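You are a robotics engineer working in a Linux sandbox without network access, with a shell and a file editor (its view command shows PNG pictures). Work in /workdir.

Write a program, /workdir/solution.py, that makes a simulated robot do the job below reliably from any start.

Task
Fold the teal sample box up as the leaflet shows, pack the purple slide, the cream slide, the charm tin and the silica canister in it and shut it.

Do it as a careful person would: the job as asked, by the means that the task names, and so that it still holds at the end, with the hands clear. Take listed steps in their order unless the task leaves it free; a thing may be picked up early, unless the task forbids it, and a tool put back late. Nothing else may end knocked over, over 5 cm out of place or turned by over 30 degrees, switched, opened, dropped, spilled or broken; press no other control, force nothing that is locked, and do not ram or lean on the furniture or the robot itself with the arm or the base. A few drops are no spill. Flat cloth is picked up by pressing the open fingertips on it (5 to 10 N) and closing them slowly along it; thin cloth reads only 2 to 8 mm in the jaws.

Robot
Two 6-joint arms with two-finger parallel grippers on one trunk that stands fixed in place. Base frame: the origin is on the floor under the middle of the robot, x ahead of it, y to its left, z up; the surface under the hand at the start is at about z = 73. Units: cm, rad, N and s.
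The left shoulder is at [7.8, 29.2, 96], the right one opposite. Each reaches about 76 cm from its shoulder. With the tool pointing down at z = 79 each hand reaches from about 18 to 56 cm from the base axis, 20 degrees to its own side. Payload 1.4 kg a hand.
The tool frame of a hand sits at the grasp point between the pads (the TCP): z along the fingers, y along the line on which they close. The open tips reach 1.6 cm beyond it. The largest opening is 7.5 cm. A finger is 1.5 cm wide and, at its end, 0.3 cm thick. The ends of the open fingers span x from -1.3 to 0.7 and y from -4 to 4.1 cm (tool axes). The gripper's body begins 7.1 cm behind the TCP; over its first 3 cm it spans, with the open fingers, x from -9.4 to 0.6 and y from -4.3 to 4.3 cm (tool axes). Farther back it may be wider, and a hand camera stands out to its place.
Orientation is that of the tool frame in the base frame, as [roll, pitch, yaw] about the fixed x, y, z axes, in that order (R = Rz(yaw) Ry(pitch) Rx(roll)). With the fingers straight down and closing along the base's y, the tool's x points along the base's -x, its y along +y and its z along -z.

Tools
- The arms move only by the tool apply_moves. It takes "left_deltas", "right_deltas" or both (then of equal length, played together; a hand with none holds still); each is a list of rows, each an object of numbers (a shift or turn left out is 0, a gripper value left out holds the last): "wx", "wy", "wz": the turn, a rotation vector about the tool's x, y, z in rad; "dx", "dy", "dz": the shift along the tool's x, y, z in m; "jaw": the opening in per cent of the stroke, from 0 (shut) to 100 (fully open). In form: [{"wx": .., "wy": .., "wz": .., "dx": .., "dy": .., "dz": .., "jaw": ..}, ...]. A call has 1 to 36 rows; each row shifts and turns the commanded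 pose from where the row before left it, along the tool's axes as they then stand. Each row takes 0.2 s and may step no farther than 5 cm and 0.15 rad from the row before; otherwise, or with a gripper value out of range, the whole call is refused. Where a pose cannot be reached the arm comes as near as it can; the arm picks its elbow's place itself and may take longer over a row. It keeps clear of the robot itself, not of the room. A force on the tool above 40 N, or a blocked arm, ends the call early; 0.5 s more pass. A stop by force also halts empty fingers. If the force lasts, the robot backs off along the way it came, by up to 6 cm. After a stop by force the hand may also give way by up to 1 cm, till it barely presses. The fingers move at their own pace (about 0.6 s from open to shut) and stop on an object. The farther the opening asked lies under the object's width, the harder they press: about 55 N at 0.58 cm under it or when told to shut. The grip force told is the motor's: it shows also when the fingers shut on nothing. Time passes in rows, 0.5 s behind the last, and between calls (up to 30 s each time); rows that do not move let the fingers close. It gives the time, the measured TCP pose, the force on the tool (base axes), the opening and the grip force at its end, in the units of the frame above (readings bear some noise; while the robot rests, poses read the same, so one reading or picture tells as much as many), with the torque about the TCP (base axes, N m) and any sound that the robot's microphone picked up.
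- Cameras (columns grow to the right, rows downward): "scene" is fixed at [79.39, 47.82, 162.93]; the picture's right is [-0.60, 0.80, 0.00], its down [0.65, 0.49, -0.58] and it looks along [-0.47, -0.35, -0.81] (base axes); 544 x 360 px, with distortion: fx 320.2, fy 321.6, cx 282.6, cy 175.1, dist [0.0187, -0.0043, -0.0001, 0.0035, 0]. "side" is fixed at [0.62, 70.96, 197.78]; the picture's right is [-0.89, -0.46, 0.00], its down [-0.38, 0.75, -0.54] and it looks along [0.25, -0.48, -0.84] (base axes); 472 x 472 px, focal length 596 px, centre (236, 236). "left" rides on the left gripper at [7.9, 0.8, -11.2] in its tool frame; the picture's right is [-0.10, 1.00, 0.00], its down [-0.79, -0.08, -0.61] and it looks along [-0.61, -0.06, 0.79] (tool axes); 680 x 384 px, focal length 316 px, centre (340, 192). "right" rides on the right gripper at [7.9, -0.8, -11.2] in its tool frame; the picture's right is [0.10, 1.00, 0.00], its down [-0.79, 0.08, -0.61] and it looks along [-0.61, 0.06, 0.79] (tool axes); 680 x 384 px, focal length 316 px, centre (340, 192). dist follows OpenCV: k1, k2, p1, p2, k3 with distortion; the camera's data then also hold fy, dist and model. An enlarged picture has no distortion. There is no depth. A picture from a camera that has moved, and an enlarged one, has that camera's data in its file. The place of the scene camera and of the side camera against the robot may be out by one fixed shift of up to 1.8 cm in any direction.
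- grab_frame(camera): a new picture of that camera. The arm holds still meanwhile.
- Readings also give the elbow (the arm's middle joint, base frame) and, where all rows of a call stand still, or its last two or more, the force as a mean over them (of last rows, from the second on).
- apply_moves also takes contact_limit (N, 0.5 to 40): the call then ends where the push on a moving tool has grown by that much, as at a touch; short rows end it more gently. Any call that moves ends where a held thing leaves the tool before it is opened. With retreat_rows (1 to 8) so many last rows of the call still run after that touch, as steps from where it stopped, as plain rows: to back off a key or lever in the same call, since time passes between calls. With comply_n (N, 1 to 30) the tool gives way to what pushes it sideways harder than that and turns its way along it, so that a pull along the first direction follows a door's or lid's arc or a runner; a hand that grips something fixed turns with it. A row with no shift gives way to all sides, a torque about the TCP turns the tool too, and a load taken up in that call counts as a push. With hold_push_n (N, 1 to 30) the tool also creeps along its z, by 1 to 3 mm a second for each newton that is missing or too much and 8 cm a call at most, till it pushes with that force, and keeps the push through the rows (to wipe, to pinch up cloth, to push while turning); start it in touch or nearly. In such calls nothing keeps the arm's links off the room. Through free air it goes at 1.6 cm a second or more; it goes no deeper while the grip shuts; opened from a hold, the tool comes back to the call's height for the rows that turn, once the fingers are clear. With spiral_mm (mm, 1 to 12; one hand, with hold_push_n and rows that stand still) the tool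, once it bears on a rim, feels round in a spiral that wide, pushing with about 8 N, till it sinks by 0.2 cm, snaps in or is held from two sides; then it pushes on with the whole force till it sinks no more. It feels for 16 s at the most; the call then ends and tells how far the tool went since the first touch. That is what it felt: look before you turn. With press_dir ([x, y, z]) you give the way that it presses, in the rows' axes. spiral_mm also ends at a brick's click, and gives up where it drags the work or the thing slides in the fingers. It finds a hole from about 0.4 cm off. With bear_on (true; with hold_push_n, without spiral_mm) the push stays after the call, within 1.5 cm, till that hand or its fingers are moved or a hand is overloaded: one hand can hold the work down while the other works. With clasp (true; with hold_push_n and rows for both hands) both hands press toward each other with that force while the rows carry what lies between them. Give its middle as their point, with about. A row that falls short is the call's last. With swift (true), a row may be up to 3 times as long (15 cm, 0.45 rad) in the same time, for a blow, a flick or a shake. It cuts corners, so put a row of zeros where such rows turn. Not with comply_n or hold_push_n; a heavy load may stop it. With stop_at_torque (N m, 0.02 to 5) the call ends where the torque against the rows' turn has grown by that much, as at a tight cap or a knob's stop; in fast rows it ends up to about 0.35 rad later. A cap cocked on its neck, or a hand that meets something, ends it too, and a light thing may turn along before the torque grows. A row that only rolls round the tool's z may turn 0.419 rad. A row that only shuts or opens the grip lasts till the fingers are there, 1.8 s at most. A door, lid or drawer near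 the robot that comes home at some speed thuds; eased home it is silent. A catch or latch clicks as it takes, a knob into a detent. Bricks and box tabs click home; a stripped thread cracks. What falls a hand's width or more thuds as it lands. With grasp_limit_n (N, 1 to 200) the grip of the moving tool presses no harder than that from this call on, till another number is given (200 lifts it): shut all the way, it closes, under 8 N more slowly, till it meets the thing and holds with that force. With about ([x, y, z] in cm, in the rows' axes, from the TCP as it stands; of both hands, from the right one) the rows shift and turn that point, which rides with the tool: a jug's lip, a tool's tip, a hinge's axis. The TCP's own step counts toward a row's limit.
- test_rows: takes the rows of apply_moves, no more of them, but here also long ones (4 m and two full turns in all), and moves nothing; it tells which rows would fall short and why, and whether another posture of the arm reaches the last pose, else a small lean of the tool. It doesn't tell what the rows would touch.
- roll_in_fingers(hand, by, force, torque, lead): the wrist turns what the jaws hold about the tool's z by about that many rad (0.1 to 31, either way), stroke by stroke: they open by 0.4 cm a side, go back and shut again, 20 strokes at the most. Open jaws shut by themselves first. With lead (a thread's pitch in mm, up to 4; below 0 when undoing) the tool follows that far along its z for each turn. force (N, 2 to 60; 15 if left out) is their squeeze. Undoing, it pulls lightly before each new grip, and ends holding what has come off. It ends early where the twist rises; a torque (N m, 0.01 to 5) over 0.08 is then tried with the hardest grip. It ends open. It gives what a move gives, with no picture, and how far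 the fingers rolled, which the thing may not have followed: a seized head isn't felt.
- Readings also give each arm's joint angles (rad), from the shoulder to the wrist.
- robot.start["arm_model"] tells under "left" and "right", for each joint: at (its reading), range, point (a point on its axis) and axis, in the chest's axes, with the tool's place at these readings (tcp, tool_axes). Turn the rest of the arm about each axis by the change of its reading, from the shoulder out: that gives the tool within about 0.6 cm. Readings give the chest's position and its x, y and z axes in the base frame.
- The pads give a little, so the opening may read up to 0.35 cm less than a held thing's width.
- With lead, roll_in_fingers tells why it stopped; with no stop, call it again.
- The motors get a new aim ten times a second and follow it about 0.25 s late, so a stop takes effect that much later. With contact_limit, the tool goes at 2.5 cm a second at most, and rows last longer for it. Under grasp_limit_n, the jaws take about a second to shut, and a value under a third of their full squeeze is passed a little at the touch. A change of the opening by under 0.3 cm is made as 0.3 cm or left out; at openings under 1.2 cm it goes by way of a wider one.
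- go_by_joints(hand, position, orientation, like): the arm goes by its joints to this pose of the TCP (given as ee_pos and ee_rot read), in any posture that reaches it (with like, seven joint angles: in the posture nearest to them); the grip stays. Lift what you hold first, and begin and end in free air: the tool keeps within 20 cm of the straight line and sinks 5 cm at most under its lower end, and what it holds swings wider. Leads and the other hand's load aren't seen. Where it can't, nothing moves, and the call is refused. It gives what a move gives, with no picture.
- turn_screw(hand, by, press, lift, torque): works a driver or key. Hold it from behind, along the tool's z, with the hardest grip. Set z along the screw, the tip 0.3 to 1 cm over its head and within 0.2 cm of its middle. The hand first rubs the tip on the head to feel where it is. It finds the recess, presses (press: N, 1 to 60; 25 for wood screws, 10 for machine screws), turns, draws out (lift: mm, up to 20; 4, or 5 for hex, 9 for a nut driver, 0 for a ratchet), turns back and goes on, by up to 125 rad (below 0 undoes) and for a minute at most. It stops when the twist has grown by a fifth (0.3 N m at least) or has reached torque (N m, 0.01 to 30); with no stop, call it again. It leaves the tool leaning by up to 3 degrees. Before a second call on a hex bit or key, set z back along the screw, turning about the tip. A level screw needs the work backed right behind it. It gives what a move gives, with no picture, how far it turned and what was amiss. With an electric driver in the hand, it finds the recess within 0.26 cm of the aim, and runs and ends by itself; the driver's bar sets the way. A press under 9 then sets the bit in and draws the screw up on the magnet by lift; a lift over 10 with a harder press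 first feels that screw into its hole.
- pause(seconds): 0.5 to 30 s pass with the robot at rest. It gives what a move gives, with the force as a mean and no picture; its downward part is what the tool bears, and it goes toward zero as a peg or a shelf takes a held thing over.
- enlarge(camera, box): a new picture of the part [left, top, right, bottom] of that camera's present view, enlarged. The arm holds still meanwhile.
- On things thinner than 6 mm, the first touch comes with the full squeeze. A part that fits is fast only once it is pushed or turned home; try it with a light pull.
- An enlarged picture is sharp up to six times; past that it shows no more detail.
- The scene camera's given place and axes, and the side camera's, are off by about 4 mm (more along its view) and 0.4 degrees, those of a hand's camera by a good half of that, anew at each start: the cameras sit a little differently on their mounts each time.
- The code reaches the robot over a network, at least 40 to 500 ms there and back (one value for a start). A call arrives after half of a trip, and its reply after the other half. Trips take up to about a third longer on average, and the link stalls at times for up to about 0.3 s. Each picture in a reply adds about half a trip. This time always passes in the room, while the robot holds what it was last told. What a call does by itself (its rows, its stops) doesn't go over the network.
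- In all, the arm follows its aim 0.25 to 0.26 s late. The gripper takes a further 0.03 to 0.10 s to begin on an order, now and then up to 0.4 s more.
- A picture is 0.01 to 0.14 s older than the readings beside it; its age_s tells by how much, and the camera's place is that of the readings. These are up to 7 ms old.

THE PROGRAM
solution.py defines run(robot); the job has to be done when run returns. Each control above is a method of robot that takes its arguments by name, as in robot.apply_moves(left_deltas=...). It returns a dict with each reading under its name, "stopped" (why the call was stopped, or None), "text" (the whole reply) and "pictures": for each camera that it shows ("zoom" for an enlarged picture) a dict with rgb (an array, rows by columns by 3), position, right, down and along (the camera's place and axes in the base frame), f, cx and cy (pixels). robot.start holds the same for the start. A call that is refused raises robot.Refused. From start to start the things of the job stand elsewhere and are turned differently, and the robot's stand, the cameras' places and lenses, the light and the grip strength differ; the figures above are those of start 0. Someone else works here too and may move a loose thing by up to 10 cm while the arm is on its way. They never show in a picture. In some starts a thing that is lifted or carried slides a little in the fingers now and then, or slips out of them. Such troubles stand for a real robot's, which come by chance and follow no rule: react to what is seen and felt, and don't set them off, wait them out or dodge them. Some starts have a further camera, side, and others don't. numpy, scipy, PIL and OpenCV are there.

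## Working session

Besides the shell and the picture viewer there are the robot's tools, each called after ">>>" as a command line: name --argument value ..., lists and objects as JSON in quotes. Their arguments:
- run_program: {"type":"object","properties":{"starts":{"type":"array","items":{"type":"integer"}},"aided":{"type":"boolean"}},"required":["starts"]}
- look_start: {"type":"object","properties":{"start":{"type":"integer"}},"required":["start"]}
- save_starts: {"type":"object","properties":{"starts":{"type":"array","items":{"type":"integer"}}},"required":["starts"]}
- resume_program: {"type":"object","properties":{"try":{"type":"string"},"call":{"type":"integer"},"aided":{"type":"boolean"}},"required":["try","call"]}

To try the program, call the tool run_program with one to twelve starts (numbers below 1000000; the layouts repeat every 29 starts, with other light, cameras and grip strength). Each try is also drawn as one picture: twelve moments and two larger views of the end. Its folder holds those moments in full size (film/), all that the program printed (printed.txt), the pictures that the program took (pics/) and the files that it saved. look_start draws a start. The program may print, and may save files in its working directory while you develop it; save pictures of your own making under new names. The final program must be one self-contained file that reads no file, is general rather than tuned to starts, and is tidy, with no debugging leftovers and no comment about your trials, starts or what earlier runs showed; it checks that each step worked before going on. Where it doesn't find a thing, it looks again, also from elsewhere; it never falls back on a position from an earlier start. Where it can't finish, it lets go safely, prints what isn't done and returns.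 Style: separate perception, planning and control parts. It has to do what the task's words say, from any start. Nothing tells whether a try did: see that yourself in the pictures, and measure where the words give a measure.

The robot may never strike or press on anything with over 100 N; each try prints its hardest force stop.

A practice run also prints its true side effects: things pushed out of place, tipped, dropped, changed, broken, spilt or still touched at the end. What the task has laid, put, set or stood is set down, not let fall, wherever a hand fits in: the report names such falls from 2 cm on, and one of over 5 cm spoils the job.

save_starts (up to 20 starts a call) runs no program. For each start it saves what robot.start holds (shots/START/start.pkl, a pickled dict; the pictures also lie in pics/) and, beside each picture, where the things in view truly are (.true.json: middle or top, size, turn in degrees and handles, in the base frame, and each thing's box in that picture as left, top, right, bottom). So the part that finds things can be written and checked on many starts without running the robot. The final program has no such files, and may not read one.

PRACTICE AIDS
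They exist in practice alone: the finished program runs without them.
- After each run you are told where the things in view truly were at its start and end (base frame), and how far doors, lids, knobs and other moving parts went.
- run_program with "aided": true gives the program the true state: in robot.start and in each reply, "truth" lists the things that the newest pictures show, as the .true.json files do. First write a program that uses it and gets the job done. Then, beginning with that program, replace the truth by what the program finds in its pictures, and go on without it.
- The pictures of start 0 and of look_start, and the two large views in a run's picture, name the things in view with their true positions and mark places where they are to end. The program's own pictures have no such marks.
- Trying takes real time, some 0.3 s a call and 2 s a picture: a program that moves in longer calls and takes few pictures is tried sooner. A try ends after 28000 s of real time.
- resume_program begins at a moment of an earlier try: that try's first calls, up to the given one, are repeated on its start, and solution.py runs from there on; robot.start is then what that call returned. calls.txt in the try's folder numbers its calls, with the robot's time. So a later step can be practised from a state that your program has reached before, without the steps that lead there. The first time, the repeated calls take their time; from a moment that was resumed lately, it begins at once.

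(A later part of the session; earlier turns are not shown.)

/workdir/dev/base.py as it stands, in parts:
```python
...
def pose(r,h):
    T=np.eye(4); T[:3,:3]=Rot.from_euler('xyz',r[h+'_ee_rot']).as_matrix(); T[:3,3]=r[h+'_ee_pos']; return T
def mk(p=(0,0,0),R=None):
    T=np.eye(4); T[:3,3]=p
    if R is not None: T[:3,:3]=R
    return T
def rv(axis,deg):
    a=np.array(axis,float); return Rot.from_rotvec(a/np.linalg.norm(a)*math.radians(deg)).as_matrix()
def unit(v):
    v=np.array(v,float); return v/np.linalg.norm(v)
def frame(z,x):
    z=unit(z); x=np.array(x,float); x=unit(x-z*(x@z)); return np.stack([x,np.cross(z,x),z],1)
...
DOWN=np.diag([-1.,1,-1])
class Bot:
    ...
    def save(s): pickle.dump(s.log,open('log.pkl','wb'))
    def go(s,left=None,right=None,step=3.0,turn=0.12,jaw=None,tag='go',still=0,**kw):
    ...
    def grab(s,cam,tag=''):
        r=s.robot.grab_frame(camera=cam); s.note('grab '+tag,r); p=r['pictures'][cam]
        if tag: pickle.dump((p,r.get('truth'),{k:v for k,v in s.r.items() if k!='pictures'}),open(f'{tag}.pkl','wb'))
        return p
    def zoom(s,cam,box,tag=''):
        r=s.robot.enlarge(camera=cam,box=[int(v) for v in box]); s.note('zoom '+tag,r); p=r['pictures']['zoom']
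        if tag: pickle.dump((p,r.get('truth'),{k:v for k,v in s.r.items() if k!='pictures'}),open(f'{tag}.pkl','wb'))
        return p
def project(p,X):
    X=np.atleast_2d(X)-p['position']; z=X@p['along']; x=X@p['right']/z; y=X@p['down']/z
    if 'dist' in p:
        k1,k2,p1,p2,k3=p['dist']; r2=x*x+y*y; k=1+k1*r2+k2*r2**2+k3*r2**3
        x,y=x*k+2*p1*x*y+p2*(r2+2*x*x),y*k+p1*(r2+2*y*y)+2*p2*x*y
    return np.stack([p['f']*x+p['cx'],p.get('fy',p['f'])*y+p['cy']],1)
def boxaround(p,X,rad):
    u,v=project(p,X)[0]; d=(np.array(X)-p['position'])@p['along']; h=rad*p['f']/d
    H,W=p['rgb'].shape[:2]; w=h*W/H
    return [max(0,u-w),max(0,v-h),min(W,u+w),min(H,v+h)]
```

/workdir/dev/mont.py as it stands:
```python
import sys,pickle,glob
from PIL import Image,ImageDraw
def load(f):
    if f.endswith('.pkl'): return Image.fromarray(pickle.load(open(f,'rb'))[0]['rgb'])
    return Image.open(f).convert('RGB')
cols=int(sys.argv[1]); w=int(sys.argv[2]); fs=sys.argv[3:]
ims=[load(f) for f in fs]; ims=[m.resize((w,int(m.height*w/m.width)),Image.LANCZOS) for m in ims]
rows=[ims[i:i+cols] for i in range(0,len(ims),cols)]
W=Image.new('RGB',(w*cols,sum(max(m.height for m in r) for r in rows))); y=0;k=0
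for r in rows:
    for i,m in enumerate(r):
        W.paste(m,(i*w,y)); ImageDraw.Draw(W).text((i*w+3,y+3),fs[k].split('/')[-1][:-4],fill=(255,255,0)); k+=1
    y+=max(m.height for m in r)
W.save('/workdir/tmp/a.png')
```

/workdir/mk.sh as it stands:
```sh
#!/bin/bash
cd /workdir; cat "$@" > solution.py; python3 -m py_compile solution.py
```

View /workdir/tmp/a.png

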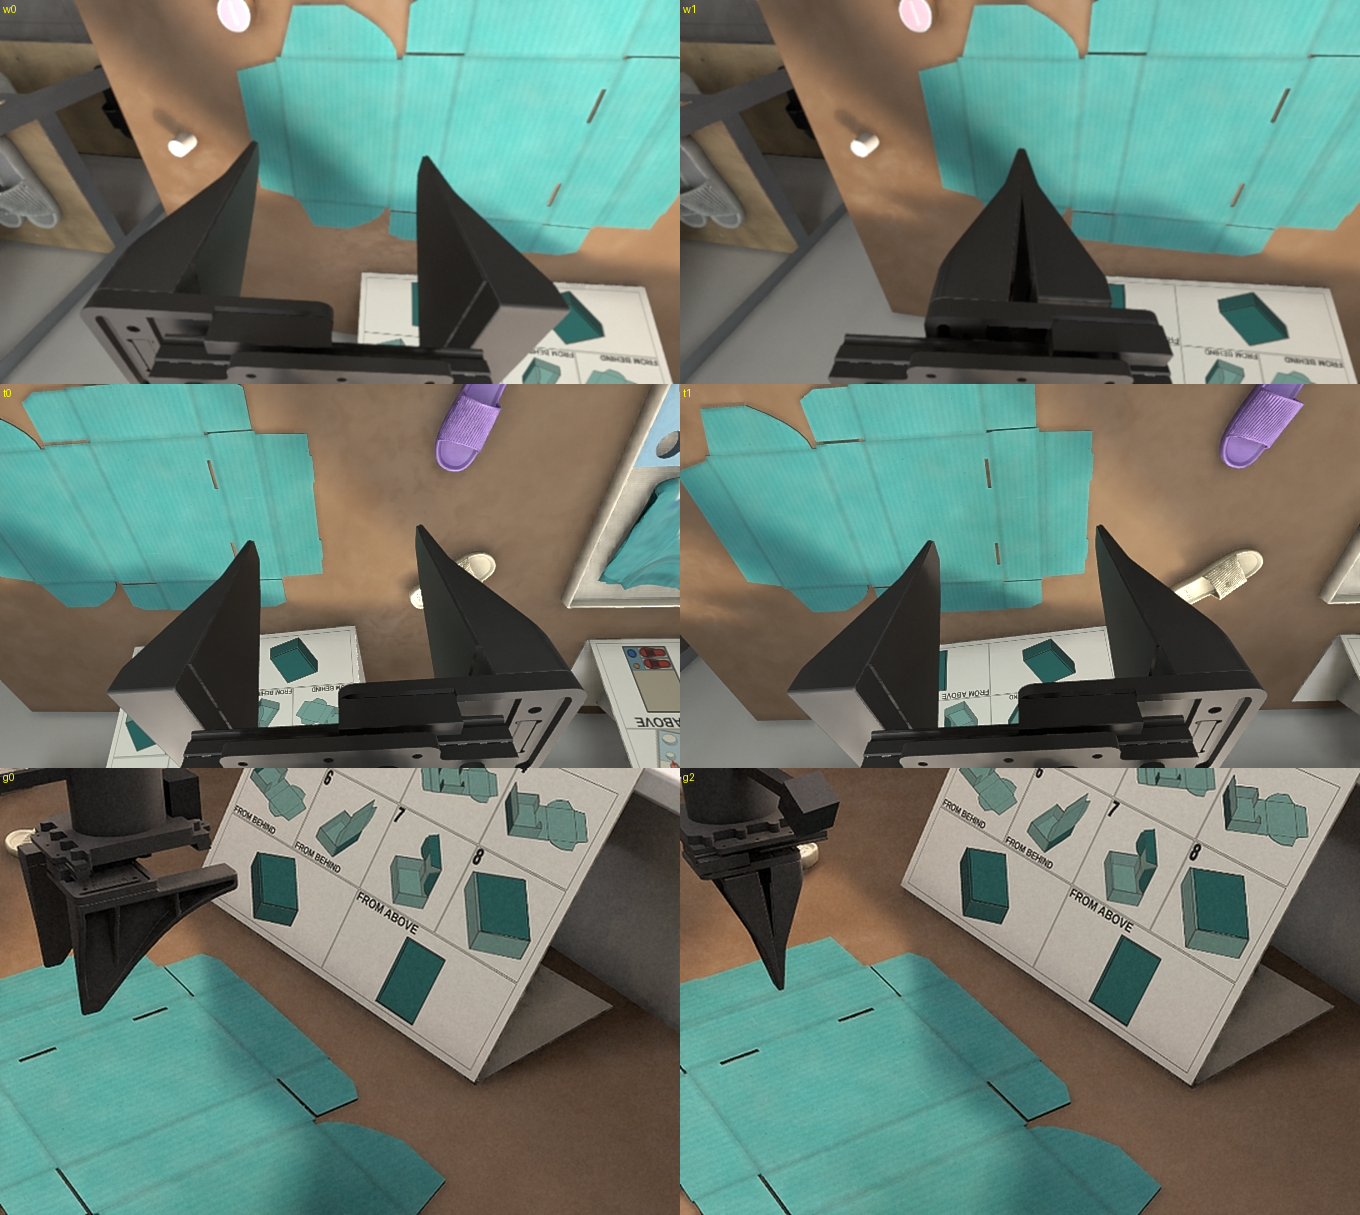

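```bash
cd /workdir; cat > dev/kin.py <<'E'
class Kin:
    def __init__(s,start,h):
        m=start['arm_model'][h]; k=[0,1,3,4,5,6]
        A=np.array(start['chest axes']).T; o=np.array(start['chest position'])
        s.q0=np.array(m['at'])[k]; s.lim=np.array(m['range'])[k]
        s.pt=np.array(m['point'])[k]@A.T+o; ax=np.array(m['axis'])[k]@A.T; s.ax=ax/np.linalg.norm(ax,axis=1)[:,None]
        s.T0=mk(A@np.array(m['tcp'])+o,Rot.from_matrix(A@np.array(m['tool_axes']).T).as_matrix())
        s.K=[np.array([[0,-a[2],a[1]],[a[2],0,-a[0]],[-a[1],a[0],0]]) for a in s.ax]; s.K2=[k@k for k in s.K]
    def chain(s,q):
        R=np.eye(3); t=np.zeros(3); P=np.empty((6,3)); A=np.empty((6,3))
        for i in range(6):
            P[i]=R@s.pt[i]+t; A[i]=R@s.ax[i]; d=q[i]-s.q0[i]
            Ri=np.eye(3)+math.sin(d)*s.K[i]+(1-math.cos(d))*s.K2[i]
            t=t+R@(s.pt[i]-Ri@s.pt[i]); R=R@Ri
        return mk(t,R)@s.T0,P,A
    def fk(s,q): return s.chain(q)[0]
    def jac(s,q):
        T,P,A=s.chain(q); return T,np.vstack([np.cross(A,T[:3,3]-P).T,A.T])
    def ik(s,G,q=None,it=40):
        q=np.array(s.q0 if q is None else q,float)
        for i in range(it):
            T,J=s.jac(q); e=np.r_[G[:3,3]-T[:3,3],20*cv2.Rodrigues(G[:3,:3]@T[:3,:3].T)[0].ravel()]
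            if np.linalg.norm(e)<0.02: break
            J=J*np.array([1,1,1,20,20,20])[:,None]
            dq=np.linalg.solve(J.T@J+1.0*np.eye(6),J.T@e); dq*=min(1,0.4/np.abs(dq).max())
            q=np.clip(q+dq,s.lim[:,0],s.lim[:,1])
        return q,np.linalg.norm(e)
def joints(r,h): return np.array(r[h+'_joint angles'])[[0,1,3,4,5,6]]
E
cat > tmp/k.py <<'E'
exec(open('dev/base.py').read()); exec(open('dev/kin.py').read())
st=pickle.load(open('shots/4/start.pkl','rb'))
K={h:Kin(st,h) for h in('left','right')}
log=pickle.load(open('runs/005_start4/log.pkl','rb'))
np.set_printoptions(precision=2,suppress=True,linewidth=200)
for l in log:
    if 'left_ee_pos' in l['r']:
        for h in K:
            T=K[h].fk(joints(l['r'],h)); M=pose(l['r'],h); print(h,T[:3,3]-M[:3,3],np.degrees(Rot.from_matrix(T[:3,:3].T@M[:3,:3]).magnitude()).round(2),end=' | ')
        print()
k=K['left']
for z in (74.6,80,90,100):
  for tilt in(-30,-15,0,15,30,45,60,75,90):
    ok=[]
    for rad in range(10,85):
        q,e=k.ik(mk([6+rad,30,z],rv([0,1,0],-tilt)@DOWN))
        if e<0.05: ok.append(rad)
    print(z,tilt,(ok[0],ok[-1]) if ok else None,end='; ')
  print()
E
python3 tmp/k.py
cat > dev/x1.py <<'E'
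def run(robot):
    b=Bot(robot); sc=robot.start['pictures']['side']; print(sc['position'],sc['f'])
    b.go(left=mk([28,52,98],DOWN),right=mk([28,-52,98],DOWN))
    C=np.array([41.2,5.8,73.3])
    b.zoom('side',boxaround(sc,C+[0,-6,0],32),'b0')
    for i,(dx,dy) in enumerate([(-8,10),(8,10),(-8,-6),(8,-6),(-8,-22),(8,-22)]):
        b.zoom('side',boxaround(sc,C+[dx,dy,0],12),f'b{i+1}')
    # hand pointing level, seen from the side camera
    P=np.array([55,-30,100.]); v=unit(P-sc['position'])
    z=unit(np.array([1.,0,0])-v*v[0])
    b.go(right=mk([40,-35,100],rv([0,1,0],-45)@DOWN))
    for i,(x,jaw) in enumerate([(v,100),(v,0),(np.cross(v,z),0)]):
        R=frame(z,x)
        r=b.go(right=mk(P,R),jaw=jaw,still=3); print(r['stopped'],r['right_ee_pos'],r['right_joint angles'],np.degrees(Rot.from_matrix(R.T@pose(r,'right')[:3,:3]).magnitude()))
        b.zoom('side',boxaround(sc,P-R[:,2]*10-R[:,0]*1,16),f'g{i}')
        b.zoom('side',boxaround(sc,P-R[:,2]*3-R[:,0]*2,8),f'h{i}')
    b.save()
E
./mk.sh dev/base.py dev/kin.py dev/x1.py
```

```text
left [ 0.01 -0.07  0.02] 0.07 | right [-0.01 -0.07 -0.03] 0.14 | 
left [ 0.04 -0.06  0.06] 0.15 | right [ 0.01 -0.02 -0.04] 0.12 | 
left [ 0.03 -0.01  0.05] 0.15 | right [ 0.02 -0.05 -0.01] 0.08 | 
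left [ 0.02 -0.02  0.04] 0.14 | right [0.02 0.01 0.03] 0.14 | 
left [ 0.02 -0.02  0.03] 0.14 | right [ 0.06 -0.07 -0.04] 0.09 | 
left [ 0.01 -0.02  0.02] 0.03 | right [ 0.02 -0.01  0.02] 0.11 | 
left [ 0.01 -0.03 -0.03] 0.08 | right [ 0.03 -0.01  0.01] 0.11 | 
left [0.03 0.01 0.01] 0.11 | right [ 0.03 -0.01  0.02] 0.11 | 
74.6 -30 (10, 36); 74.6 -15 (10, 43); 74.6 0 (10, 49); 74.6 15 (12, 55); 74.6 30 (19, 61); 74.6 45 (25, 67); 74.6 60 (33, 72); 74.6 75 (47, 74); 74.6 90 (59, 74); 
80 -30 (10, 34); 80 -15 (10, 42); 80 0 (10, 48); 80 15 (10, 55); 80 30 (15, 61); 80 45 (24, 67); 80 60 (30, 72); 80 75 (42, 75); 80 90 (57, 76); 
90 -30 (10, 26); 90 -15 (10, 36); 90 0 (10, 45); 90 15 (10, 52); 90 30 (10, 59); 90 45 (11, 65); 90 60 (18, 71); 90 75 (32, 75); 90 90 (47, 77); 
100 -30 None; 100 -15 None; 100 0 (10, 35); 100 15 (10, 46); 100 30 (10, 54); 100 45 (10, 61); 100 60 (11, 68); 100 75 (19, 73); 100 90 (24, 77); 
```

>>> run_program --starts '[4]' --aided true

```text
start 4: the program ran to its end; ended at 15 s after 18 calls; force stops 0; side effects: none; picture: runs/006_start4/film.png
truly, at the start (base frame, cm): teal sample box middle [41.2, 5.8, 73.1], turned -179.0 degrees; purple slide middle [29.1, 44.7, 75.2], turned -108.0 degrees; teal sample box inside top [41.2, 5.6, 73.3], turned -179.0 degrees; cream slide middle [52.5, 45.4, 75.2], turned 34.0 degrees; charm tin middle [26.9, -25.5, 74.1], turned 13.0 degrees; silica canister middle [43.0, -36.8, 74.5], turned 57.0 degrees; teal sample box inner wall middle [41.0, 22.9, 73.1], turned to -0.0 degrees (shut 90.0, open 0.0); teal sample box right front ear middle [27.5, 15.8, 73.1], turned to -0.0 degrees (shut 90.0, open 0.0); teal sample box wall top middle [41.0, 19.7, 73.1], turned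 to -0.0 degrees (shut 90.0, open 0.0); teal sample box front wall middle [41.1, 16.4, 73.1], turned to -0.0 degrees (shut 90.0, open 0.0); teal sample box right side middle [27.6, 5.6, 73.1], turned to 0.0 degrees (shut 90.0, open 0.0); teal sample box right back ear middle [27.8, -4.7, 73.1], turned to 0.0 degrees (shut 90.0, open 0.0); teal sample box right lid wing middle [29.1, -15.5, 73.1], turned to 0.0 degrees (shut 90.0, open 0.0); teal sample box left front ear middle [54.7, 16.2, 73.1], turned to -0.0 degrees (shut 90.0, open 0.0); teal sample box back wall middle [41.4, -4.8, 73.1], turned to -0.0 degrees (shut 90.0, open 0.0); teal sample box lid middle [41.5, -14.9, 73.1], turned to -0.0 degrees (shut 90.0, open 0.0)
truly, at the end (base frame, cm): teal sample box middle [41.2, 5.8, 73.1], turned -179.0 degrees; purple slide middle [29.1, 44.7, 75.2], turned -108.0 degrees; teal sample box inside top [41.2, 5.6, 73.3], turned -179.0 degrees; cream slide middle [52.5, 45.4, 75.2], turned 34.0 degrees; charm tin middle [26.9, -25.5, 74.1], turned 13.0 degrees; silica canister middle [43.0, -36.8, 74.5], turned 57.0 degrees; teal sample box lid flap middle [41.7, -24.6, 73.1], turned to -0.0 degrees (shut 90.0, open 0.0); teal sample box left lid wing middle [54.0, -15.1, 73.1], turned to 0.0 degrees (shut 90.0, open 0.0); teal sample box lid middle [41.5, -14.9, 73.1], turned to -0.0 degrees (shut 90.0, open 0.0); gift tray middle [40.0, 75.0, 74.1], turned -90.0 degrees; teal sample box left back ear middle [55.0, -4.3, 73.1], turned to 0.0 degrees (shut 90.0, open 0.0); folded teal t-shirt middle [46.3, 74.9, 74.4], turned -91.0 degrees; teal sample box back wall middle [41.4, -4.8, 73.1], turned to -0.0 degrees (shut 90.0, open 0.0); teal sample box inner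 wall middle [41.0, 22.9, 73.1], turned to -0.0 degrees (shut 90.0, open 0.0); teal sample box right lid wing middle [29.1, -15.5, 73.1], turned to 0.0 degrees (shut 90.0, open 0.0); teal sample box wall top middle [41.0, 19.7, 73.1], turned to -0.0 degrees (shut 90.0, open 0.0)
truly, parts that move: teal sample box inner wall turns from 90 (shut) to 0 (open) degrees: -0 at the start, -0 to -0 on the way, -0 at the end; teal sample box right front ear turns from 90 (shut) to 0 (open) degrees: -0 at the start, -0 to -0 on the way, -0 at the end; teal sample box wall top turns from 90 (shut) to 0 (open) degrees: -0 at the start, -0 to -0 on the way, -0 at the end; teal sample box front wall turns from 90 (shut) to 0 (open) degrees: -0 at the start, -0 to -0 on the way, -0 at the end; teal sample box right side turns from 90 (shut) to 0 (open) degrees: 0 at the start, 0 to 0 on the way, 0 at the end; teal sample box right back ear turns from 90 (shut) to 0 (open) degrees: 0 at the start, 0 to 0 on the way, 0 at the end; teal sample box right lid wing turns from 90 (shut) to 0 (open) degrees: 0 at the start, 0 to 0 on the way, 0 at the end; teal sample box left front ear turns from 90 (shut) to 0 (open) degrees: -0 at the start, -0 to -0 on the way, -0 at the end
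[ 88.3   50.37 160.93] 443.9
None [54.73, -30.12, 99.88] [0.211, 0.204, 0.0, 2.225, -0.641, 2.032, -0.845] 0.34444247654005816
None [54.8, -30.11, 99.91] [0.211, 0.206, 0.0, 2.222, -0.642, 2.032, -0.85] 0.20257326045686794
None [55.05, -29.83, 100.18] [0.234, 0.318, 0.0, 2.309, -0.833, 2.056, -2.051] 20.804347457692227
```

```bash
cd /workdir; cat > tmp/r.py <<'E'
exec(open('dev/base.py').read())
S=24
xs=np.arange(-19,19,1/S); ys=np.arange(-22,35,1/S)
Y,X=np.meshgrid(ys,xs)
yaw=math.radians(-179); c,s=math.cos(yaw),math.sin(yaw)
W=np.stack([41.2+c*X-s*Y,5.8+s*X+c*Y,np.full_like(X,73.3)],-1).reshape(-1,3)
out=np.zeros(X.shape+(3,)); best=np.full(X.shape,-1e9)
for i in range(7):
    p=pickle.load(open(f'runs/006_start4/b{i}.pkl','rb'))[0]
    uv=project(p,W).reshape(X.shape+(2,)).astype(np.float32)-0.5
    im=cv2.remap(p['rgb'],uv[...,0],uv[...,1],cv2.INTER_CUBIC)
    H,Wd=p['rgb'].shape[:2]
    sc=np.minimum(np.minimum(uv[...,0],Wd-uv[...,0]),np.minimum(uv[...,1],H-uv[...,1]))
    if i==0: sc=sc*0+2
    m=sc>best; out[m]=im[m]; best[m]=sc[m]
out=out.astype(np.uint8)
for y in range(-22,35):
    cv2.line(out,(int((y+22)*S),0),(int((y+22)*S),8),(255,255,0),1)
    if y%2==0: cv2.putText(out,str(y),(int((y+22)*S)-8,20),0,0.4,(255,255,0))
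for x in range(-19,19):
    cv2.line(out,(0,int((x+19)*S)),(8,int((x+19)*S)),(255,255,0),1)
    if x%2==0: cv2.putText(out,str(x),(10,int((x+19)*S)+4),0,0.4,(255,255,0))
Image.fromarray(out).save('tmp/blank.png')
E
python3 tmp/r.py; cd runs/006_start4;  python3 ../../dev/mont.py 3 500 g0.pkl g1.pkl g2.pkl h0.pkl h1.pkl h2.pkl
```

```text
(no output)
```

View /workdir/tmp/blank.png

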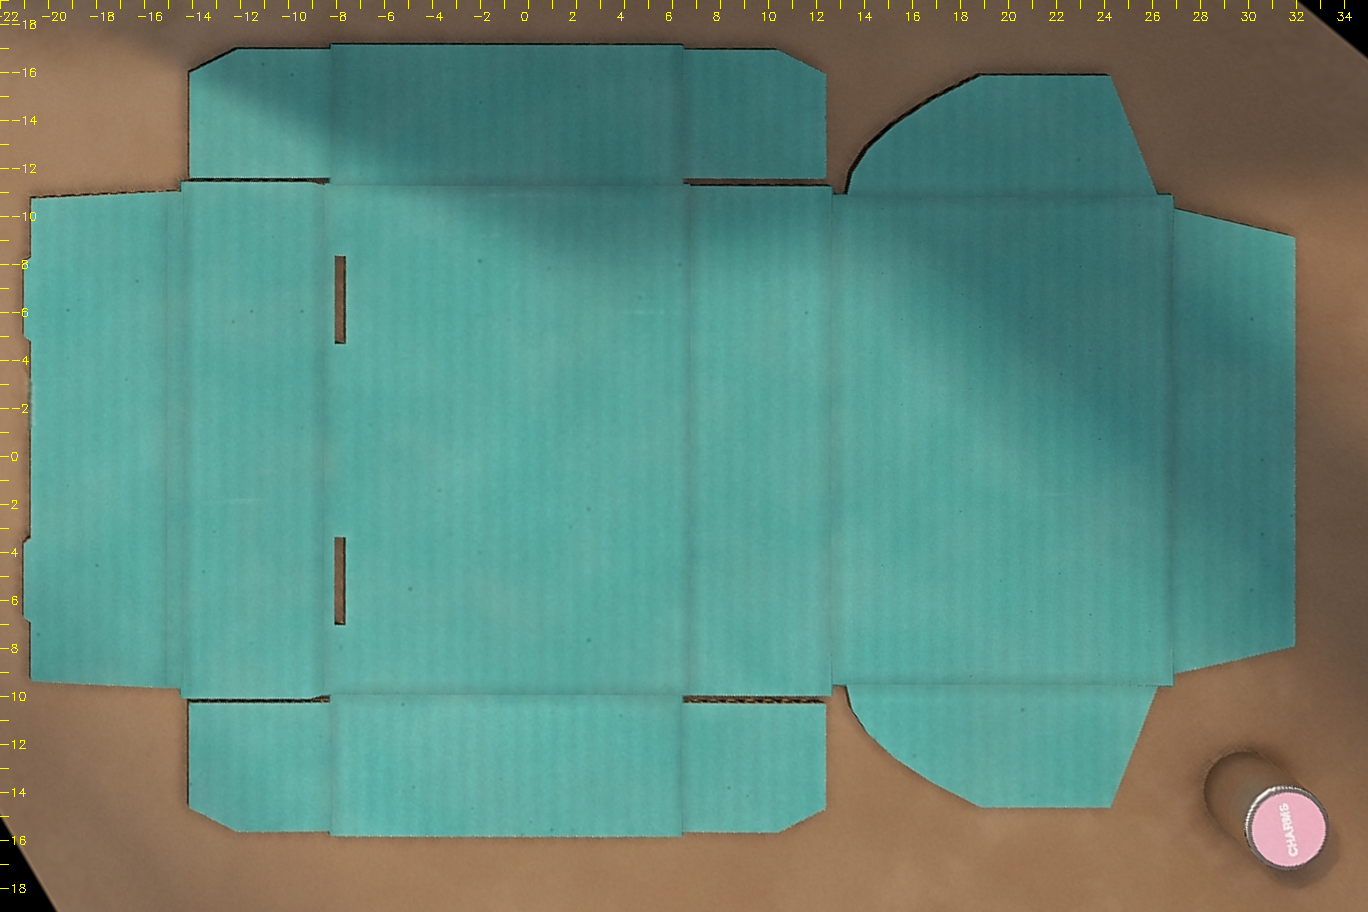

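View /workdir/tmp/a.png

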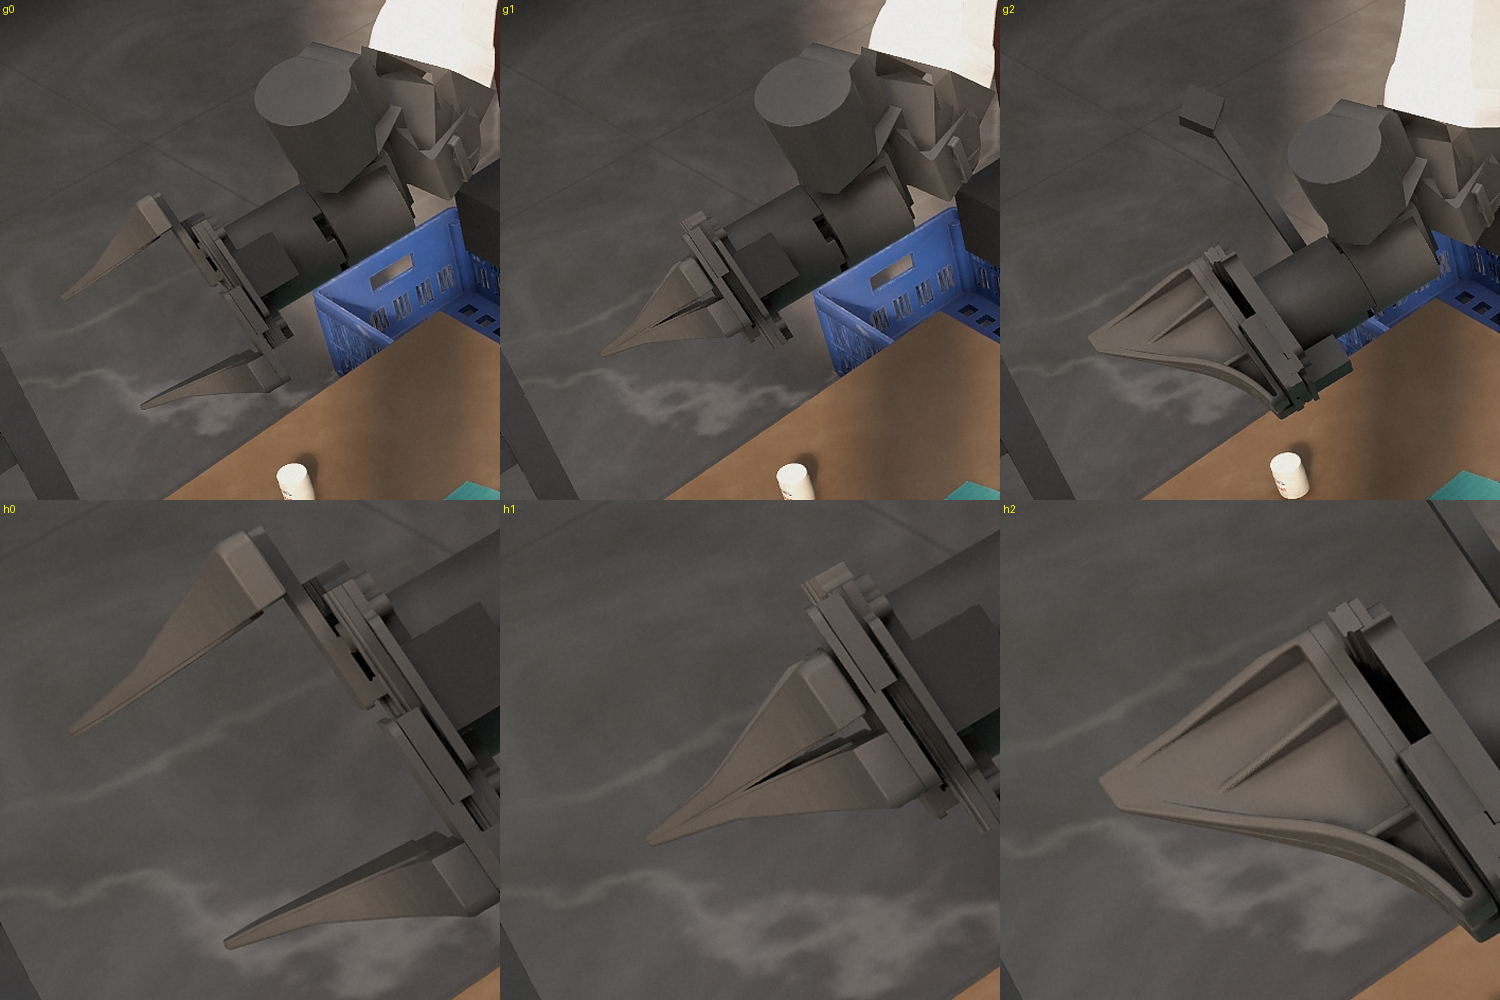

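```bash
cd /workdir; cat >> dev/base.py <<'E'
def truth(r):
    return {t['name'].replace('teal sample box','').strip() or 'box':t for t in r.get('truth') or []}
def boxT(r):
    t=truth(r)['box']; return mk([t['centre'][0],t['centre'][1],73.0],rv([0,0,1],t['yaw']))
SH={'right side':'RS','left side':'LS','right front ear':'RFE','left front ear':'LFE','right back ear':'RBE','left back ear':'LBE','front wall':'FW','wall top':'WT','inner wall':'IW','back wall':'BW','lid':'LID','lid flap':'FLAP','right lid wing':'RW','left lid wing':'LW'}
def angs(r):
    t=truth(r); b=t.get('box')
    return (f"box{b['centre']} {b['yaw']} t{b['tilt']} " if b else '')+' '.join(f"{SH[k]}={t[k]['now']:.0f}" for k in SH if k in t and (abs(t[k]['now'])>0.5))
def f1(v): return '['+' '.join(f'{x:.2f}' for x in v)+']'
E
cat > dev/x2.py <<'E'
def run(robot):
    b=Bot(robot); B=mk([41.2,5.8,73.0],rv([0,0,1],-179)); Bi=np.linalg.inv(B)
    def tool(tip,R): 
        R=B[:3,:3]@R; return mk(B[:3,:3]@np.array(tip,float)+B[:3,3]-R[:,2]*1.6,R)
    def say(tag,h):
        r=b.r; M=Bi@pose(r,h); C=Bi@b.cmd[h]
        print(tag,'cmd',f1(C[:3,3]+C[:3,2]*1.6),'at',f1(M[:3,3]+M[:3,2]*1.6),'F',f1(Bi[:3,:3]@r[h+'_ft_force']),r['stopped'] or '',angs(r))
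    RL=frame([0,0.15,-1],[0,-1,0]); RR=frame([0,-0.45,-1],[0,1,0])
    b.go(left=tool([17.8,0,6],RL),right=tool([-3,4,6],RR),jaw=0,still=3)
    b.grab('left','l0'); b.grab('right','r0'); b.grab('scene')
    for z in (2,1,0.6,0.3,0,-0.3,-0.6,-1.0):
        b.go(right=tool([-3,4,z],RR),still=2); say('R','right')
    for z in (2,1,0.6,0.3,0,-0.3):
        b.go(left=tool([17.8,0,z],RL),still=2); say('L','left')
    b.grab('left','l1'); b.grab('scene')
    for x in (17.2,16.8,16.4,16.0):
        b.go(left=tool([x,0,-0.2],RL),still=2); say('L','left')
    b.grab('left','l2');b.grab('scene')
    for a in (3,6,10,15,20,30):
        b.go(left=tool([10.65+5.4*math.cos(math.radians(a)),0,-0.2+5.4*math.sin(math.radians(a))],RL),still=2); say(f'a{a}','left')
    b.grab('left','l3'); b.grab('scene','s3')
    b.go(left=tool([19,0,3],RL),still=2); say('off','left')
    b.grab('scene','s4'); print(angs(b.log[-1]['r']))
    b.save()
E
./mk.sh dev/base.py dev/kin.py dev/x2.py
```

```text
(no output)
```

>>> run_program --starts '[4]' --aided true

```text
start 4: the program ran to its end; ended at 35 s after 36 calls; force stops 0; side effects: sample box is still touched; picture: runs/007_start4/film.png
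truly, at the start (base frame, cm): teal sample box middle [41.2, 5.8, 73.1], turned -179.0 degrees; purple slide middle [29.1, 44.7, 75.2], turned -108.0 degrees; teal sample box inside top [41.2, 5.6, 73.3], turned -179.0 degrees; cream slide middle [52.5, 45.4, 75.2], turned 34.0 degrees; charm tin middle [26.9, -25.5, 74.1], turned 13.0 degrees; silica canister middle [43.0, -36.8, 74.5], turned 57.0 degrees; teal sample box inner wall middle [41.0, 22.9, 73.1], turned to -0.0 degrees (shut 90.0, open 0.0); teal sample box right front ear middle [27.5, 15.8, 73.1], turned to -0.0 degrees (shut 90.0, open 0.0); teal sample box wall top middle [41.0, 19.7, 73.1], turned to -0.0 degrees (shut 90.0, open 0.0); teal sample box front wall middle [41.1, 16.4, 73.1], turned to -0.0 degrees (shut 90.0, open 0.0); teal sample box right side middle [27.6, 5.6, 73.1], turned to 0.0 degrees (shut 90.0, open 0.0); teal sample box right back ear middle [27.8, -4.7, 73.1], turned to 0.0 degrees (shut 90.0, open 0.0); teal sample box right lid wing middle [29.1, -15.5, 73.1], turned to 0.0 degrees (shut 90.0, open 0.0); teal sample box left front ear middle [54.7, 16.2, 73.1], turned to -0.0 degrees (shut 90.0, open 0.0); teal sample box back wall middle [41.4, -4.8, 73.1], turned to -0.0 degrees (shut 90.0, open 0.0); teal sample box lid middle [41.5, -14.9, 73.1], turned to -0.0 degrees (shut 90.0, open 0.0)
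truly, at the end (base frame, cm): teal sample box middle [41.3, 5.8, 73.1], turned -179.0 degrees; purple slide middle [29.1, 44.7, 75.2], turned -108.0 degrees; teal sample box inside top [41.3, 5.6, 73.3], turned -179.0 degrees; cream slide middle [52.5, 45.4, 75.2], turned 34.0 degrees; charm tin middle [26.9, -25.5, 74.1], turned 13.0 degrees; silica canister middle [43.0, -36.8, 74.5], turned 57.0 degrees; teal sample box right side middle [27.6, 5.6, 73.2], turned to 0.1 degrees (shut 90.0, open 0.0); teal sample box back wall middle [41.4, -4.8, 73.1], turned to 0.0 degrees (shut 90.0, open 0.0); teal sample box right front ear middle [27.5, 15.9, 73.2], turned to -0.0 degrees (shut 90.0, open 0.0); teal sample box left side middle [54.9, 6.0, 73.1], turned to 0.0 degrees (shut 90.0, open 0.0); teal sample box left back ear middle [55.0, -4.3, 73.1], turned to 0.0 degrees (shut 90.0, open 0.0); teal sample box right back ear middle [27.8, -4.7, 73.2], turned to 0.0 degrees (shut 90.0, open 0.0); teal sample box front wall middle [41.1, 16.4, 73.2], turned to -0.0 degrees (shut 90.0, open 0.0); teal sample box lid middle [41.6, -14.9, 73.2], turned to -0.0 degrees (shut 90.0, open 0.0); teal sample box left front ear middle [54.7, 16.3, 73.2], turned to -0.0 degrees (shut 90.0, open 0.0); teal sample box wall top middle [41.0, 19.7, 73.2], turned to -0.0 degrees (shut 90.0, open 0.0)
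truly, parts that move: teal sample box inner wall turns from 90 (shut) to 0 (open) degrees: -0 at the start, -0 to -0 on the way, -0 at the end; teal sample box right front ear turns from 90 (shut) to 0 (open) degrees: -0 at the start, -0 to -0 on the way, -0 at the end; teal sample box wall top turns from 90 (shut) to 0 (open) degrees: -0 at the start, -0 to -0 on the way, -0 at the end; teal sample box front wall turns from 90 (shut) to 0 (open) degrees: -0 at the start, -0 to -0 on the way, -0 at the end; teal sample box right side turns from 90 (shut) to 0 (open) degrees: 0 at the start, 0 to 0.1 on the way, 0.1 at the end; teal sample box right back ear turns from 90 (shut) to 0 (open) degrees: 0 at the start, 0 to 0 on the way, 0 at the end; teal sample box right lid wing turns from 90 (shut) to 0 (open) degrees: 0 at the start, 0 to 0 on the way, 0 at the end; teal sample box left front ear turns from 90 (shut) to 0 (open) degrees: -0 at the start, -0 to -0 on the way, -0 at the end
2.00] at [-3.00 3.91 2.36] F [-0.10 0.00 0.70]  box[41.2, 5.8, 73.1] -179.0 t0 
R cmd [-3.00 4.00 1.00] at [-3.01 3.91 1.28] F [-0.59 0.71 0.80]  box[41.2, 5.8, 73.1] -179.0 t0 
R cmd [-3.00 4.00 0.60] at [-3.07 3.92 0.98] F [1.21 0.38 -0.40]  box[41.2, 5.8, 73.1] -179.0 t0 
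R cmd [-3.00 4.00 0.30] at [-3.05 3.93 0.68] F [0.41 0.49 0.70]  box[41.2, 5.8, 73.1] -179.0 t0 
R cmd [-3.00 4.00 0.00] at [-3.05 3.93 0.66] F [0.71 0.49 1.90]  box[41.2, 5.8, 73.1] -179.0 t0 
R cmd [-3.00 4.00 -0.30] at [-3.05 3.93 0.64] F [0.91 0.48 3.80]  box[41.2, 5.8, 73.1] -179.0 t0 
R cmd [-3.00 4.00 -0.60] at [-3.06 3.93 0.61] F [1.32 0.98 4.90]  box[41.2, 5.8, 73.1] -179.0 t0 
R cmd [-3.00 4.00 -1.00] at [-3.06 3.93 0.58] F [2.13 1.56 6.40]  box[41.2, 5.8, 73.1] -179.0 t0 
L cmd [17.80 -0.00 2.00] at [17.69 0.06 2.15] F [0.30 -0.01 1.00]  box[41.2, 5.8, 73.1] -179.0 t0 
L cmd [17.80 -0.00 1.00] at [17.80 -0.03 1.08] F [-0.49 0.81 0.10]  box[41.2, 5.8, 73.1] -179.0 t0 
L cmd [17.80 -0.00 0.60] at [17.72 -0.01 0.74] F [-0.10 0.20 0.80]  box[41.2, 5.8, 73.1] -179.0 t0 
L cmd [17.80 -0.00 0.30] at [17.73 0.05 0.40] F [0.01 0.30 0.80]  box[41.2, 5.8, 73.1] -179.0 t0 
L cmd [17.80 -0.00 -0.00] at [17.73 0.06 0.33] F [-0.40 0.11 3.70]  box[41.2, 5.8, 73.1] -179.0 t0 
L cmd [17.80 -0.00 -0.30] at [17.74 0.05 0.31] F [1.09 -0.62 5.80]  box[41.2, 5.8, 73.1] -179.0 t0 
L cmd [17.20 0.00 -0.20] at [17.61 -0.01 0.27] F [1.99 -0.53 4.40]  box[41.2, 5.8, 73.1] -179.0 t0 
L cmd [16.80 0.00 -0.20] at [17.55 -0.05 0.30] F [1.80 0.07 4.60]  box[41.2, 5.8, 73.1] -179.0 t0 
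L cmd [16.40 -0.00 -0.20] at [17.52 -0.12 0.25] F [3.51 0.34 4.90]  box[41.2, 5.8, 73.1] -179.0 t0 
L cmd [16.00 0.00 -0.20] at [17.49 -0.16 0.23] F [4.98 -0.99 5.70]  box[41.2, 5.8, 73.1] -179.0 t0 
a3 cmd [16.04 0.00 0.08] at [17.49 -0.14 0.25] F [2.90 0.25 3.10]  box[41.2, 5.8, 73.1] -179.0 t0 
a6 cmd [16.02 0.00 0.36] at [16.99 -0.25 0.28] F [1.80 0.17 0.50]  box[41.2, 5.8, 73.1] -179.0 t0 
a10 cmd [15.97 0.00 0.74] at [16.56 -0.25 0.41] F [-0.08 1.00 -1.10]  box[41.2, 5.8, 73.1] -179.0 t0 
a15 cmd [15.87 0.00 1.20] at [16.25 -0.07 0.93] F [0.21 0.80 -0.30]  box[41.2, 5.8, 73.1] -179.0 t0 
a20 cmd [15.72 0.00 1.65] at [16.10 -0.02 1.41] F [0.79 -0.41 -0.50]  box[41.2, 5.8, 73.1] -179.0 t0 
a30 cmd [15.33 -0.00 2.50] at [15.66 -0.10 2.19] F [-0.10 0.20 -0.80]  box[41.3, 5.8, 73.1] -179.0 t0 
off cmd [19.00 0.00 3.00] at [19.05 -0.06 2.80] F [-1.69 0.43 -1.10]  box[41.3, 5.8, 73.1] -179.0 t0 
box[41.3, 5.8, 73.1] -179.0 t0
```

```bash
cd /workdir; cat > dev/x2.py <<'E'
def run(robot):
    b=Bot(robot); B=mk([41.2,5.8,73.0],rv([0,0,1],-179)); Bi=np.linalg.inv(B)
    def tool(tip,R): 
        R=B[:3,:3]@R; return mk(B[:3,:3]@np.array(tip,float)+B[:3,3]-R[:,2]*1.6,R)
    def say(tag,h):
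        r=b.r; M=Bi@pose(r,h); C=Bi@b.cmd[h]
        print(tag,'c',f1(C[:3,3]+C[:3,2]*1.6),'at',f1(M[:3,3]+M[:3,2]*1.6),'F',f1(Bi[:3,:3]@r[h+'_ft_force']),r['stopped'] or '',angs(r)[3:])
    RL=frame([0,0.15,-1],[0,-1,0]); RR=frame([0,-0.45,-1],[0,1,0])
    b.go(left=tool([17.8,0,4],RL),right=tool([-5,4,4],RR),jaw=0,still=3)
    b.go(right=tool([-5,4,-1.5],RR),left=tool([17.8,0,0.2],RL),step=1,still=2); say('R','right')
    b.grab('scene')
    for x in (17,16,15):
        b.go(left=tool([x,0,0.22],RL),still=2); say('L','left')
    b.grab('left','l2');b.grab('scene')
    for a in (3,6,10,15,20,30):
        b.go(left=tool([10.65+4.4*math.cos(math.radians(a)),0,0.22+4.9*math.sin(math.radians(a))],RL),still=2); say(f'a{a}','left')
    b.grab('left','l3'); b.grab('scene','s3')
    b.go(left=tool([19,0,3],RL),still=2); say('off','left')
    b.grab('scene','s4'); print(angs(b.log[-1]['r']))
    b.save()
E
./mk.sh dev/base.py dev/kin.py dev/x2.py;  cd runs/007_start4;  python3 ../../dev/mont.py 2 680 l0.pkl r0.pkl l2.pkl s3.pkl
```

```text
(no output)
```

View /workdir/tmp/a.png

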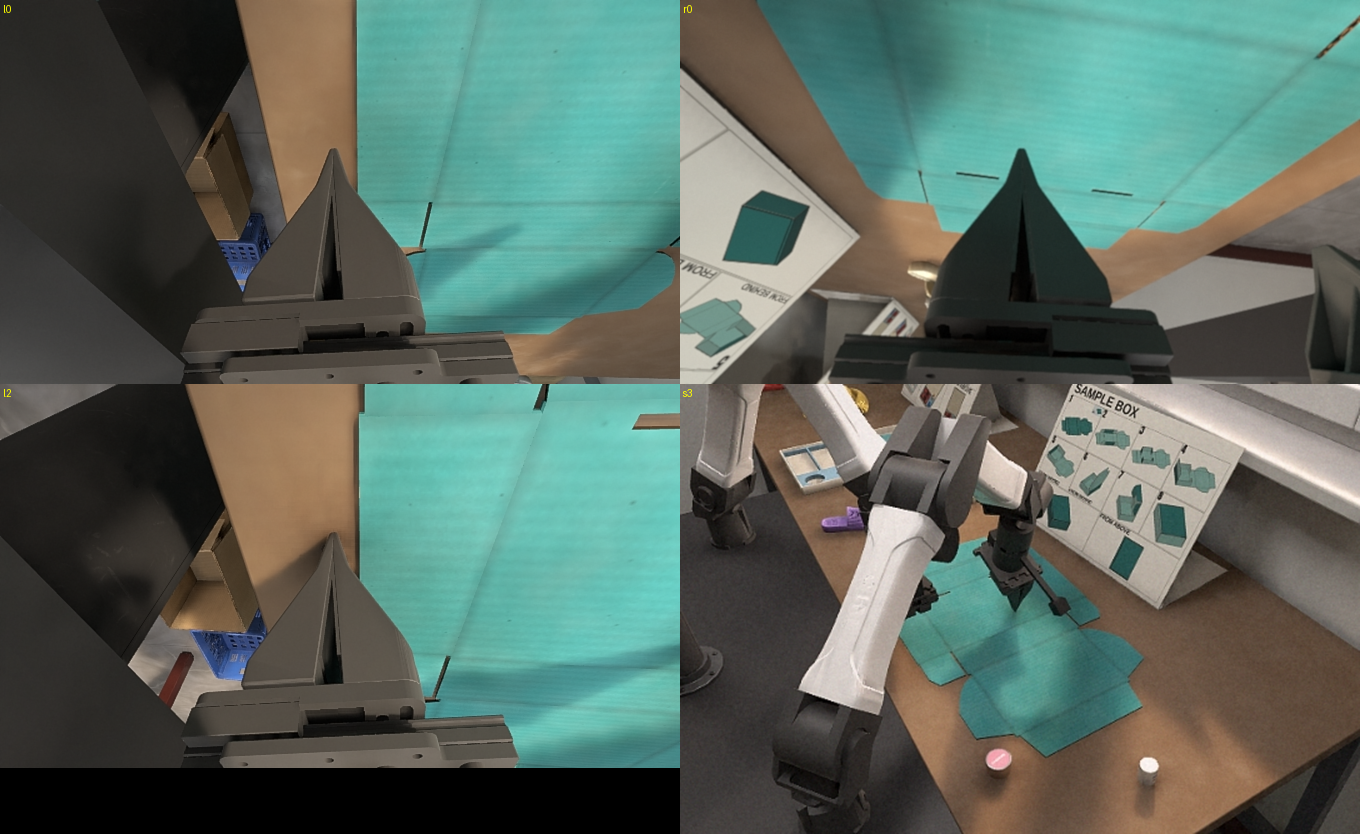

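>>> run_program --starts '[4]' --aided true

```text
start 4: the program ran to its end; ended at 19 s after 18 calls; force stops 0; side effects: sample box is still touched; picture: runs/008_start4/film.png
truly, at the start (base frame, cm): teal sample box middle [41.2, 5.8, 73.1], turned -179.0 degrees; purple slide middle [29.1, 44.7, 75.2], turned -108.0 degrees; teal sample box inside top [41.2, 5.6, 73.3], turned -179.0 degrees; cream slide middle [52.5, 45.4, 75.2], turned 34.0 degrees; charm tin middle [26.9, -25.5, 74.1], turned 13.0 degrees; silica canister middle [43.0, -36.8, 74.5], turned 57.0 degrees; teal sample box inner wall middle [41.0, 22.9, 73.1], turned to -0.0 degrees (shut 90.0, open 0.0); teal sample box right front ear middle [27.5, 15.8, 73.1], turned to -0.0 degrees (shut 90.0, open 0.0); teal sample box wall top middle [41.0, 19.7, 73.1], turned to -0.0 degrees (shut 90.0, open 0.0); teal sample box front wall middle [41.1, 16.4, 73.1], turned to -0.0 degrees (shut 90.0, open 0.0); teal sample box right side middle [27.6, 5.6, 73.1], turned to 0.0 degrees (shut 90.0, open 0.0); teal sample box right back ear middle [27.8, -4.7, 73.1], turned to 0.0 degrees (shut 90.0, open 0.0); teal sample box right lid wing middle [29.1, -15.5, 73.1], turned to 0.0 degrees (shut 90.0, open 0.0); teal sample box left front ear middle [54.7, 16.2, 73.1], turned to -0.0 degrees (shut 90.0, open 0.0); teal sample box back wall middle [41.4, -4.8, 73.1], turned to -0.0 degrees (shut 90.0, open 0.0); teal sample box lid middle [41.5, -14.9, 73.1], turned to -0.0 degrees (shut 90.0, open 0.0)
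truly, at the end (base frame, cm): teal sample box middle [41.8, 6.1, 73.1], turned -179.0 degrees; purple slide middle [29.1, 44.7, 75.2], turned -108.0 degrees; teal sample box inside top [41.8, 5.9, 73.3], turned -179.0 degrees; cream slide middle [52.5, 45.4, 75.2], turned 34.0 degrees; charm tin middle [26.9, -25.5, 74.1], turned 13.0 degrees; silica canister middle [43.0, -36.8, 74.5], turned 57.0 degrees; teal sample box right side middle [28.1, 5.9, 73.2], turned to 1.3 degrees (shut 90.0, open 0.0); teal sample box back wall middle [41.9, -4.5, 73.1], turned to 0.0 degrees (shut 90.0, open 0.0); teal sample box left side middle [55.4, 6.2, 73.2], turned to 0.0 degrees (shut 90.0, open 0.0); teal sample box left back ear middle [55.5, -4.0, 73.2], turned to 0.0 degrees (shut 90.0, open 0.0); teal sample box right front ear middle [28.1, 16.2, 73.2], turned to 0.0 degrees (shut 90.0, open 0.0); teal sample box right back ear middle [28.3, -4.3, 73.2], turned to 0.0 degrees (shut 90.0, open 0.0); teal sample box front wall middle [41.6, 16.7, 73.2], turned to 0.0 degrees (shut 90.0, open 0.0); teal sample box left front ear middle [55.2, 16.5, 73.2], turned to -0.0 degrees (shut 90.0, open 0.0); teal sample box lid middle [42.0, -14.6, 73.2], turned to -0.0 degrees (shut 90.0, open 0.0); teal sample box left lid wing middle [54.4, -14.8, 73.2], turned to 0.0 degrees (shut 90.0, open 0.0)
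truly, parts that move: teal sample box inner wall turns from 90 (shut) to 0 (open) degrees: -0 at the start, -0 to -0 on the way, -0 at the end; teal sample box right front ear turns from 90 (shut) to 0 (open) degrees: -0 at the start, -0 to -0 on the way, 0 at the end; teal sample box wall top turns from 90 (shut) to 0 (open) degrees: -0 at the start, -0 to -0 on the way, -0 at the end; teal sample box front wall turns from 90 (shut) to 0 (open) degrees: -0 at the start, -0 to -0 on the way, 0 at the end; teal sample box right side turns from 90 (shut) to 0 (open) degrees: 0 at the start, 0 to 1.3 on the way, 1.3 at the end; teal sample box right back ear turns from 90 (shut) to 0 (open) degrees: 0 at the start, 0 to 0 on the way, 0 at the end; teal sample box right lid wing turns from 90 (shut) to 0 (open) degrees: 0 at the start, 0 to 0 on the way, 0 at the end; teal sample box left front ear turns from 90 (shut) to 0 (open) degrees: -0 at the start, -0 to -0 on the way, -0 at the end
R c [-5.00 4.00 -1.50] at [-5.14 3.82 0.58] F [2.53 1.46 6.60]  [41.2, 5.8, 73.1] -179.0 t0 
L c [17.00 0.00 0.22] at [17.50 -0.10 0.28] F [1.99 -0.63 0.00]  [41.2, 5.8, 73.1] -179.0 t0 
L c [16.00 0.00 0.22] at [16.67 -0.18 0.29] F [2.18 -1.14 1.30]  [41.3, 5.8, 73.1] -179.0 t0 
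L c [15.00 -0.00 0.22] at [16.18 -0.40 0.26] F [2.99 -0.85 1.20]  [41.6, 6.0, 73.1] -179.0 t0 
a3 c [15.04 0.00 0.48] at [16.10 -0.45 0.28] F [1.58 -1.13 0.30]  [41.7, 6.0, 73.1] -179.0 t0 
a6 c [15.03 -0.00 0.73] at [16.09 -0.45 0.30] F [1.19 -0.32 -1.50]  [41.7, 6.0, 73.1] -179.0 t0 
a10 c [14.98 0.00 1.07] at [15.91 -0.54 0.62] F [1.48 -1.13 -0.50]  [41.8, 6.1, 73.1] -179.0 t0 RS=1
a15 c [14.90 -0.00 1.49] at [15.25 -0.20 1.22] F [0.60 0.19 -0.90]  [41.8, 6.1, 73.1] -179.0 t0 RS=1
a20 c [14.78 0.00 1.90] at [15.17 -0.15 1.60] F [1.21 0.78 -1.70]  [41.8, 6.1, 73.1] -179.0 t0 RS=1
a30 c [14.46 0.00 2.67] at [14.78 -0.10 2.38] F [0.30 -0.21 0.20]  [41.8, 6.1, 73.1] -179.0 t0 RS=1
off c [19.00 0.00 3.00] at [19.05 -0.09 2.80] F [-0.58 1.41 0.40]  [41.8, 6.1, 73.1] -179.0 t0 RS=1
box[41.8, 6.1, 73.1] -179.0 t0 RS=1
```

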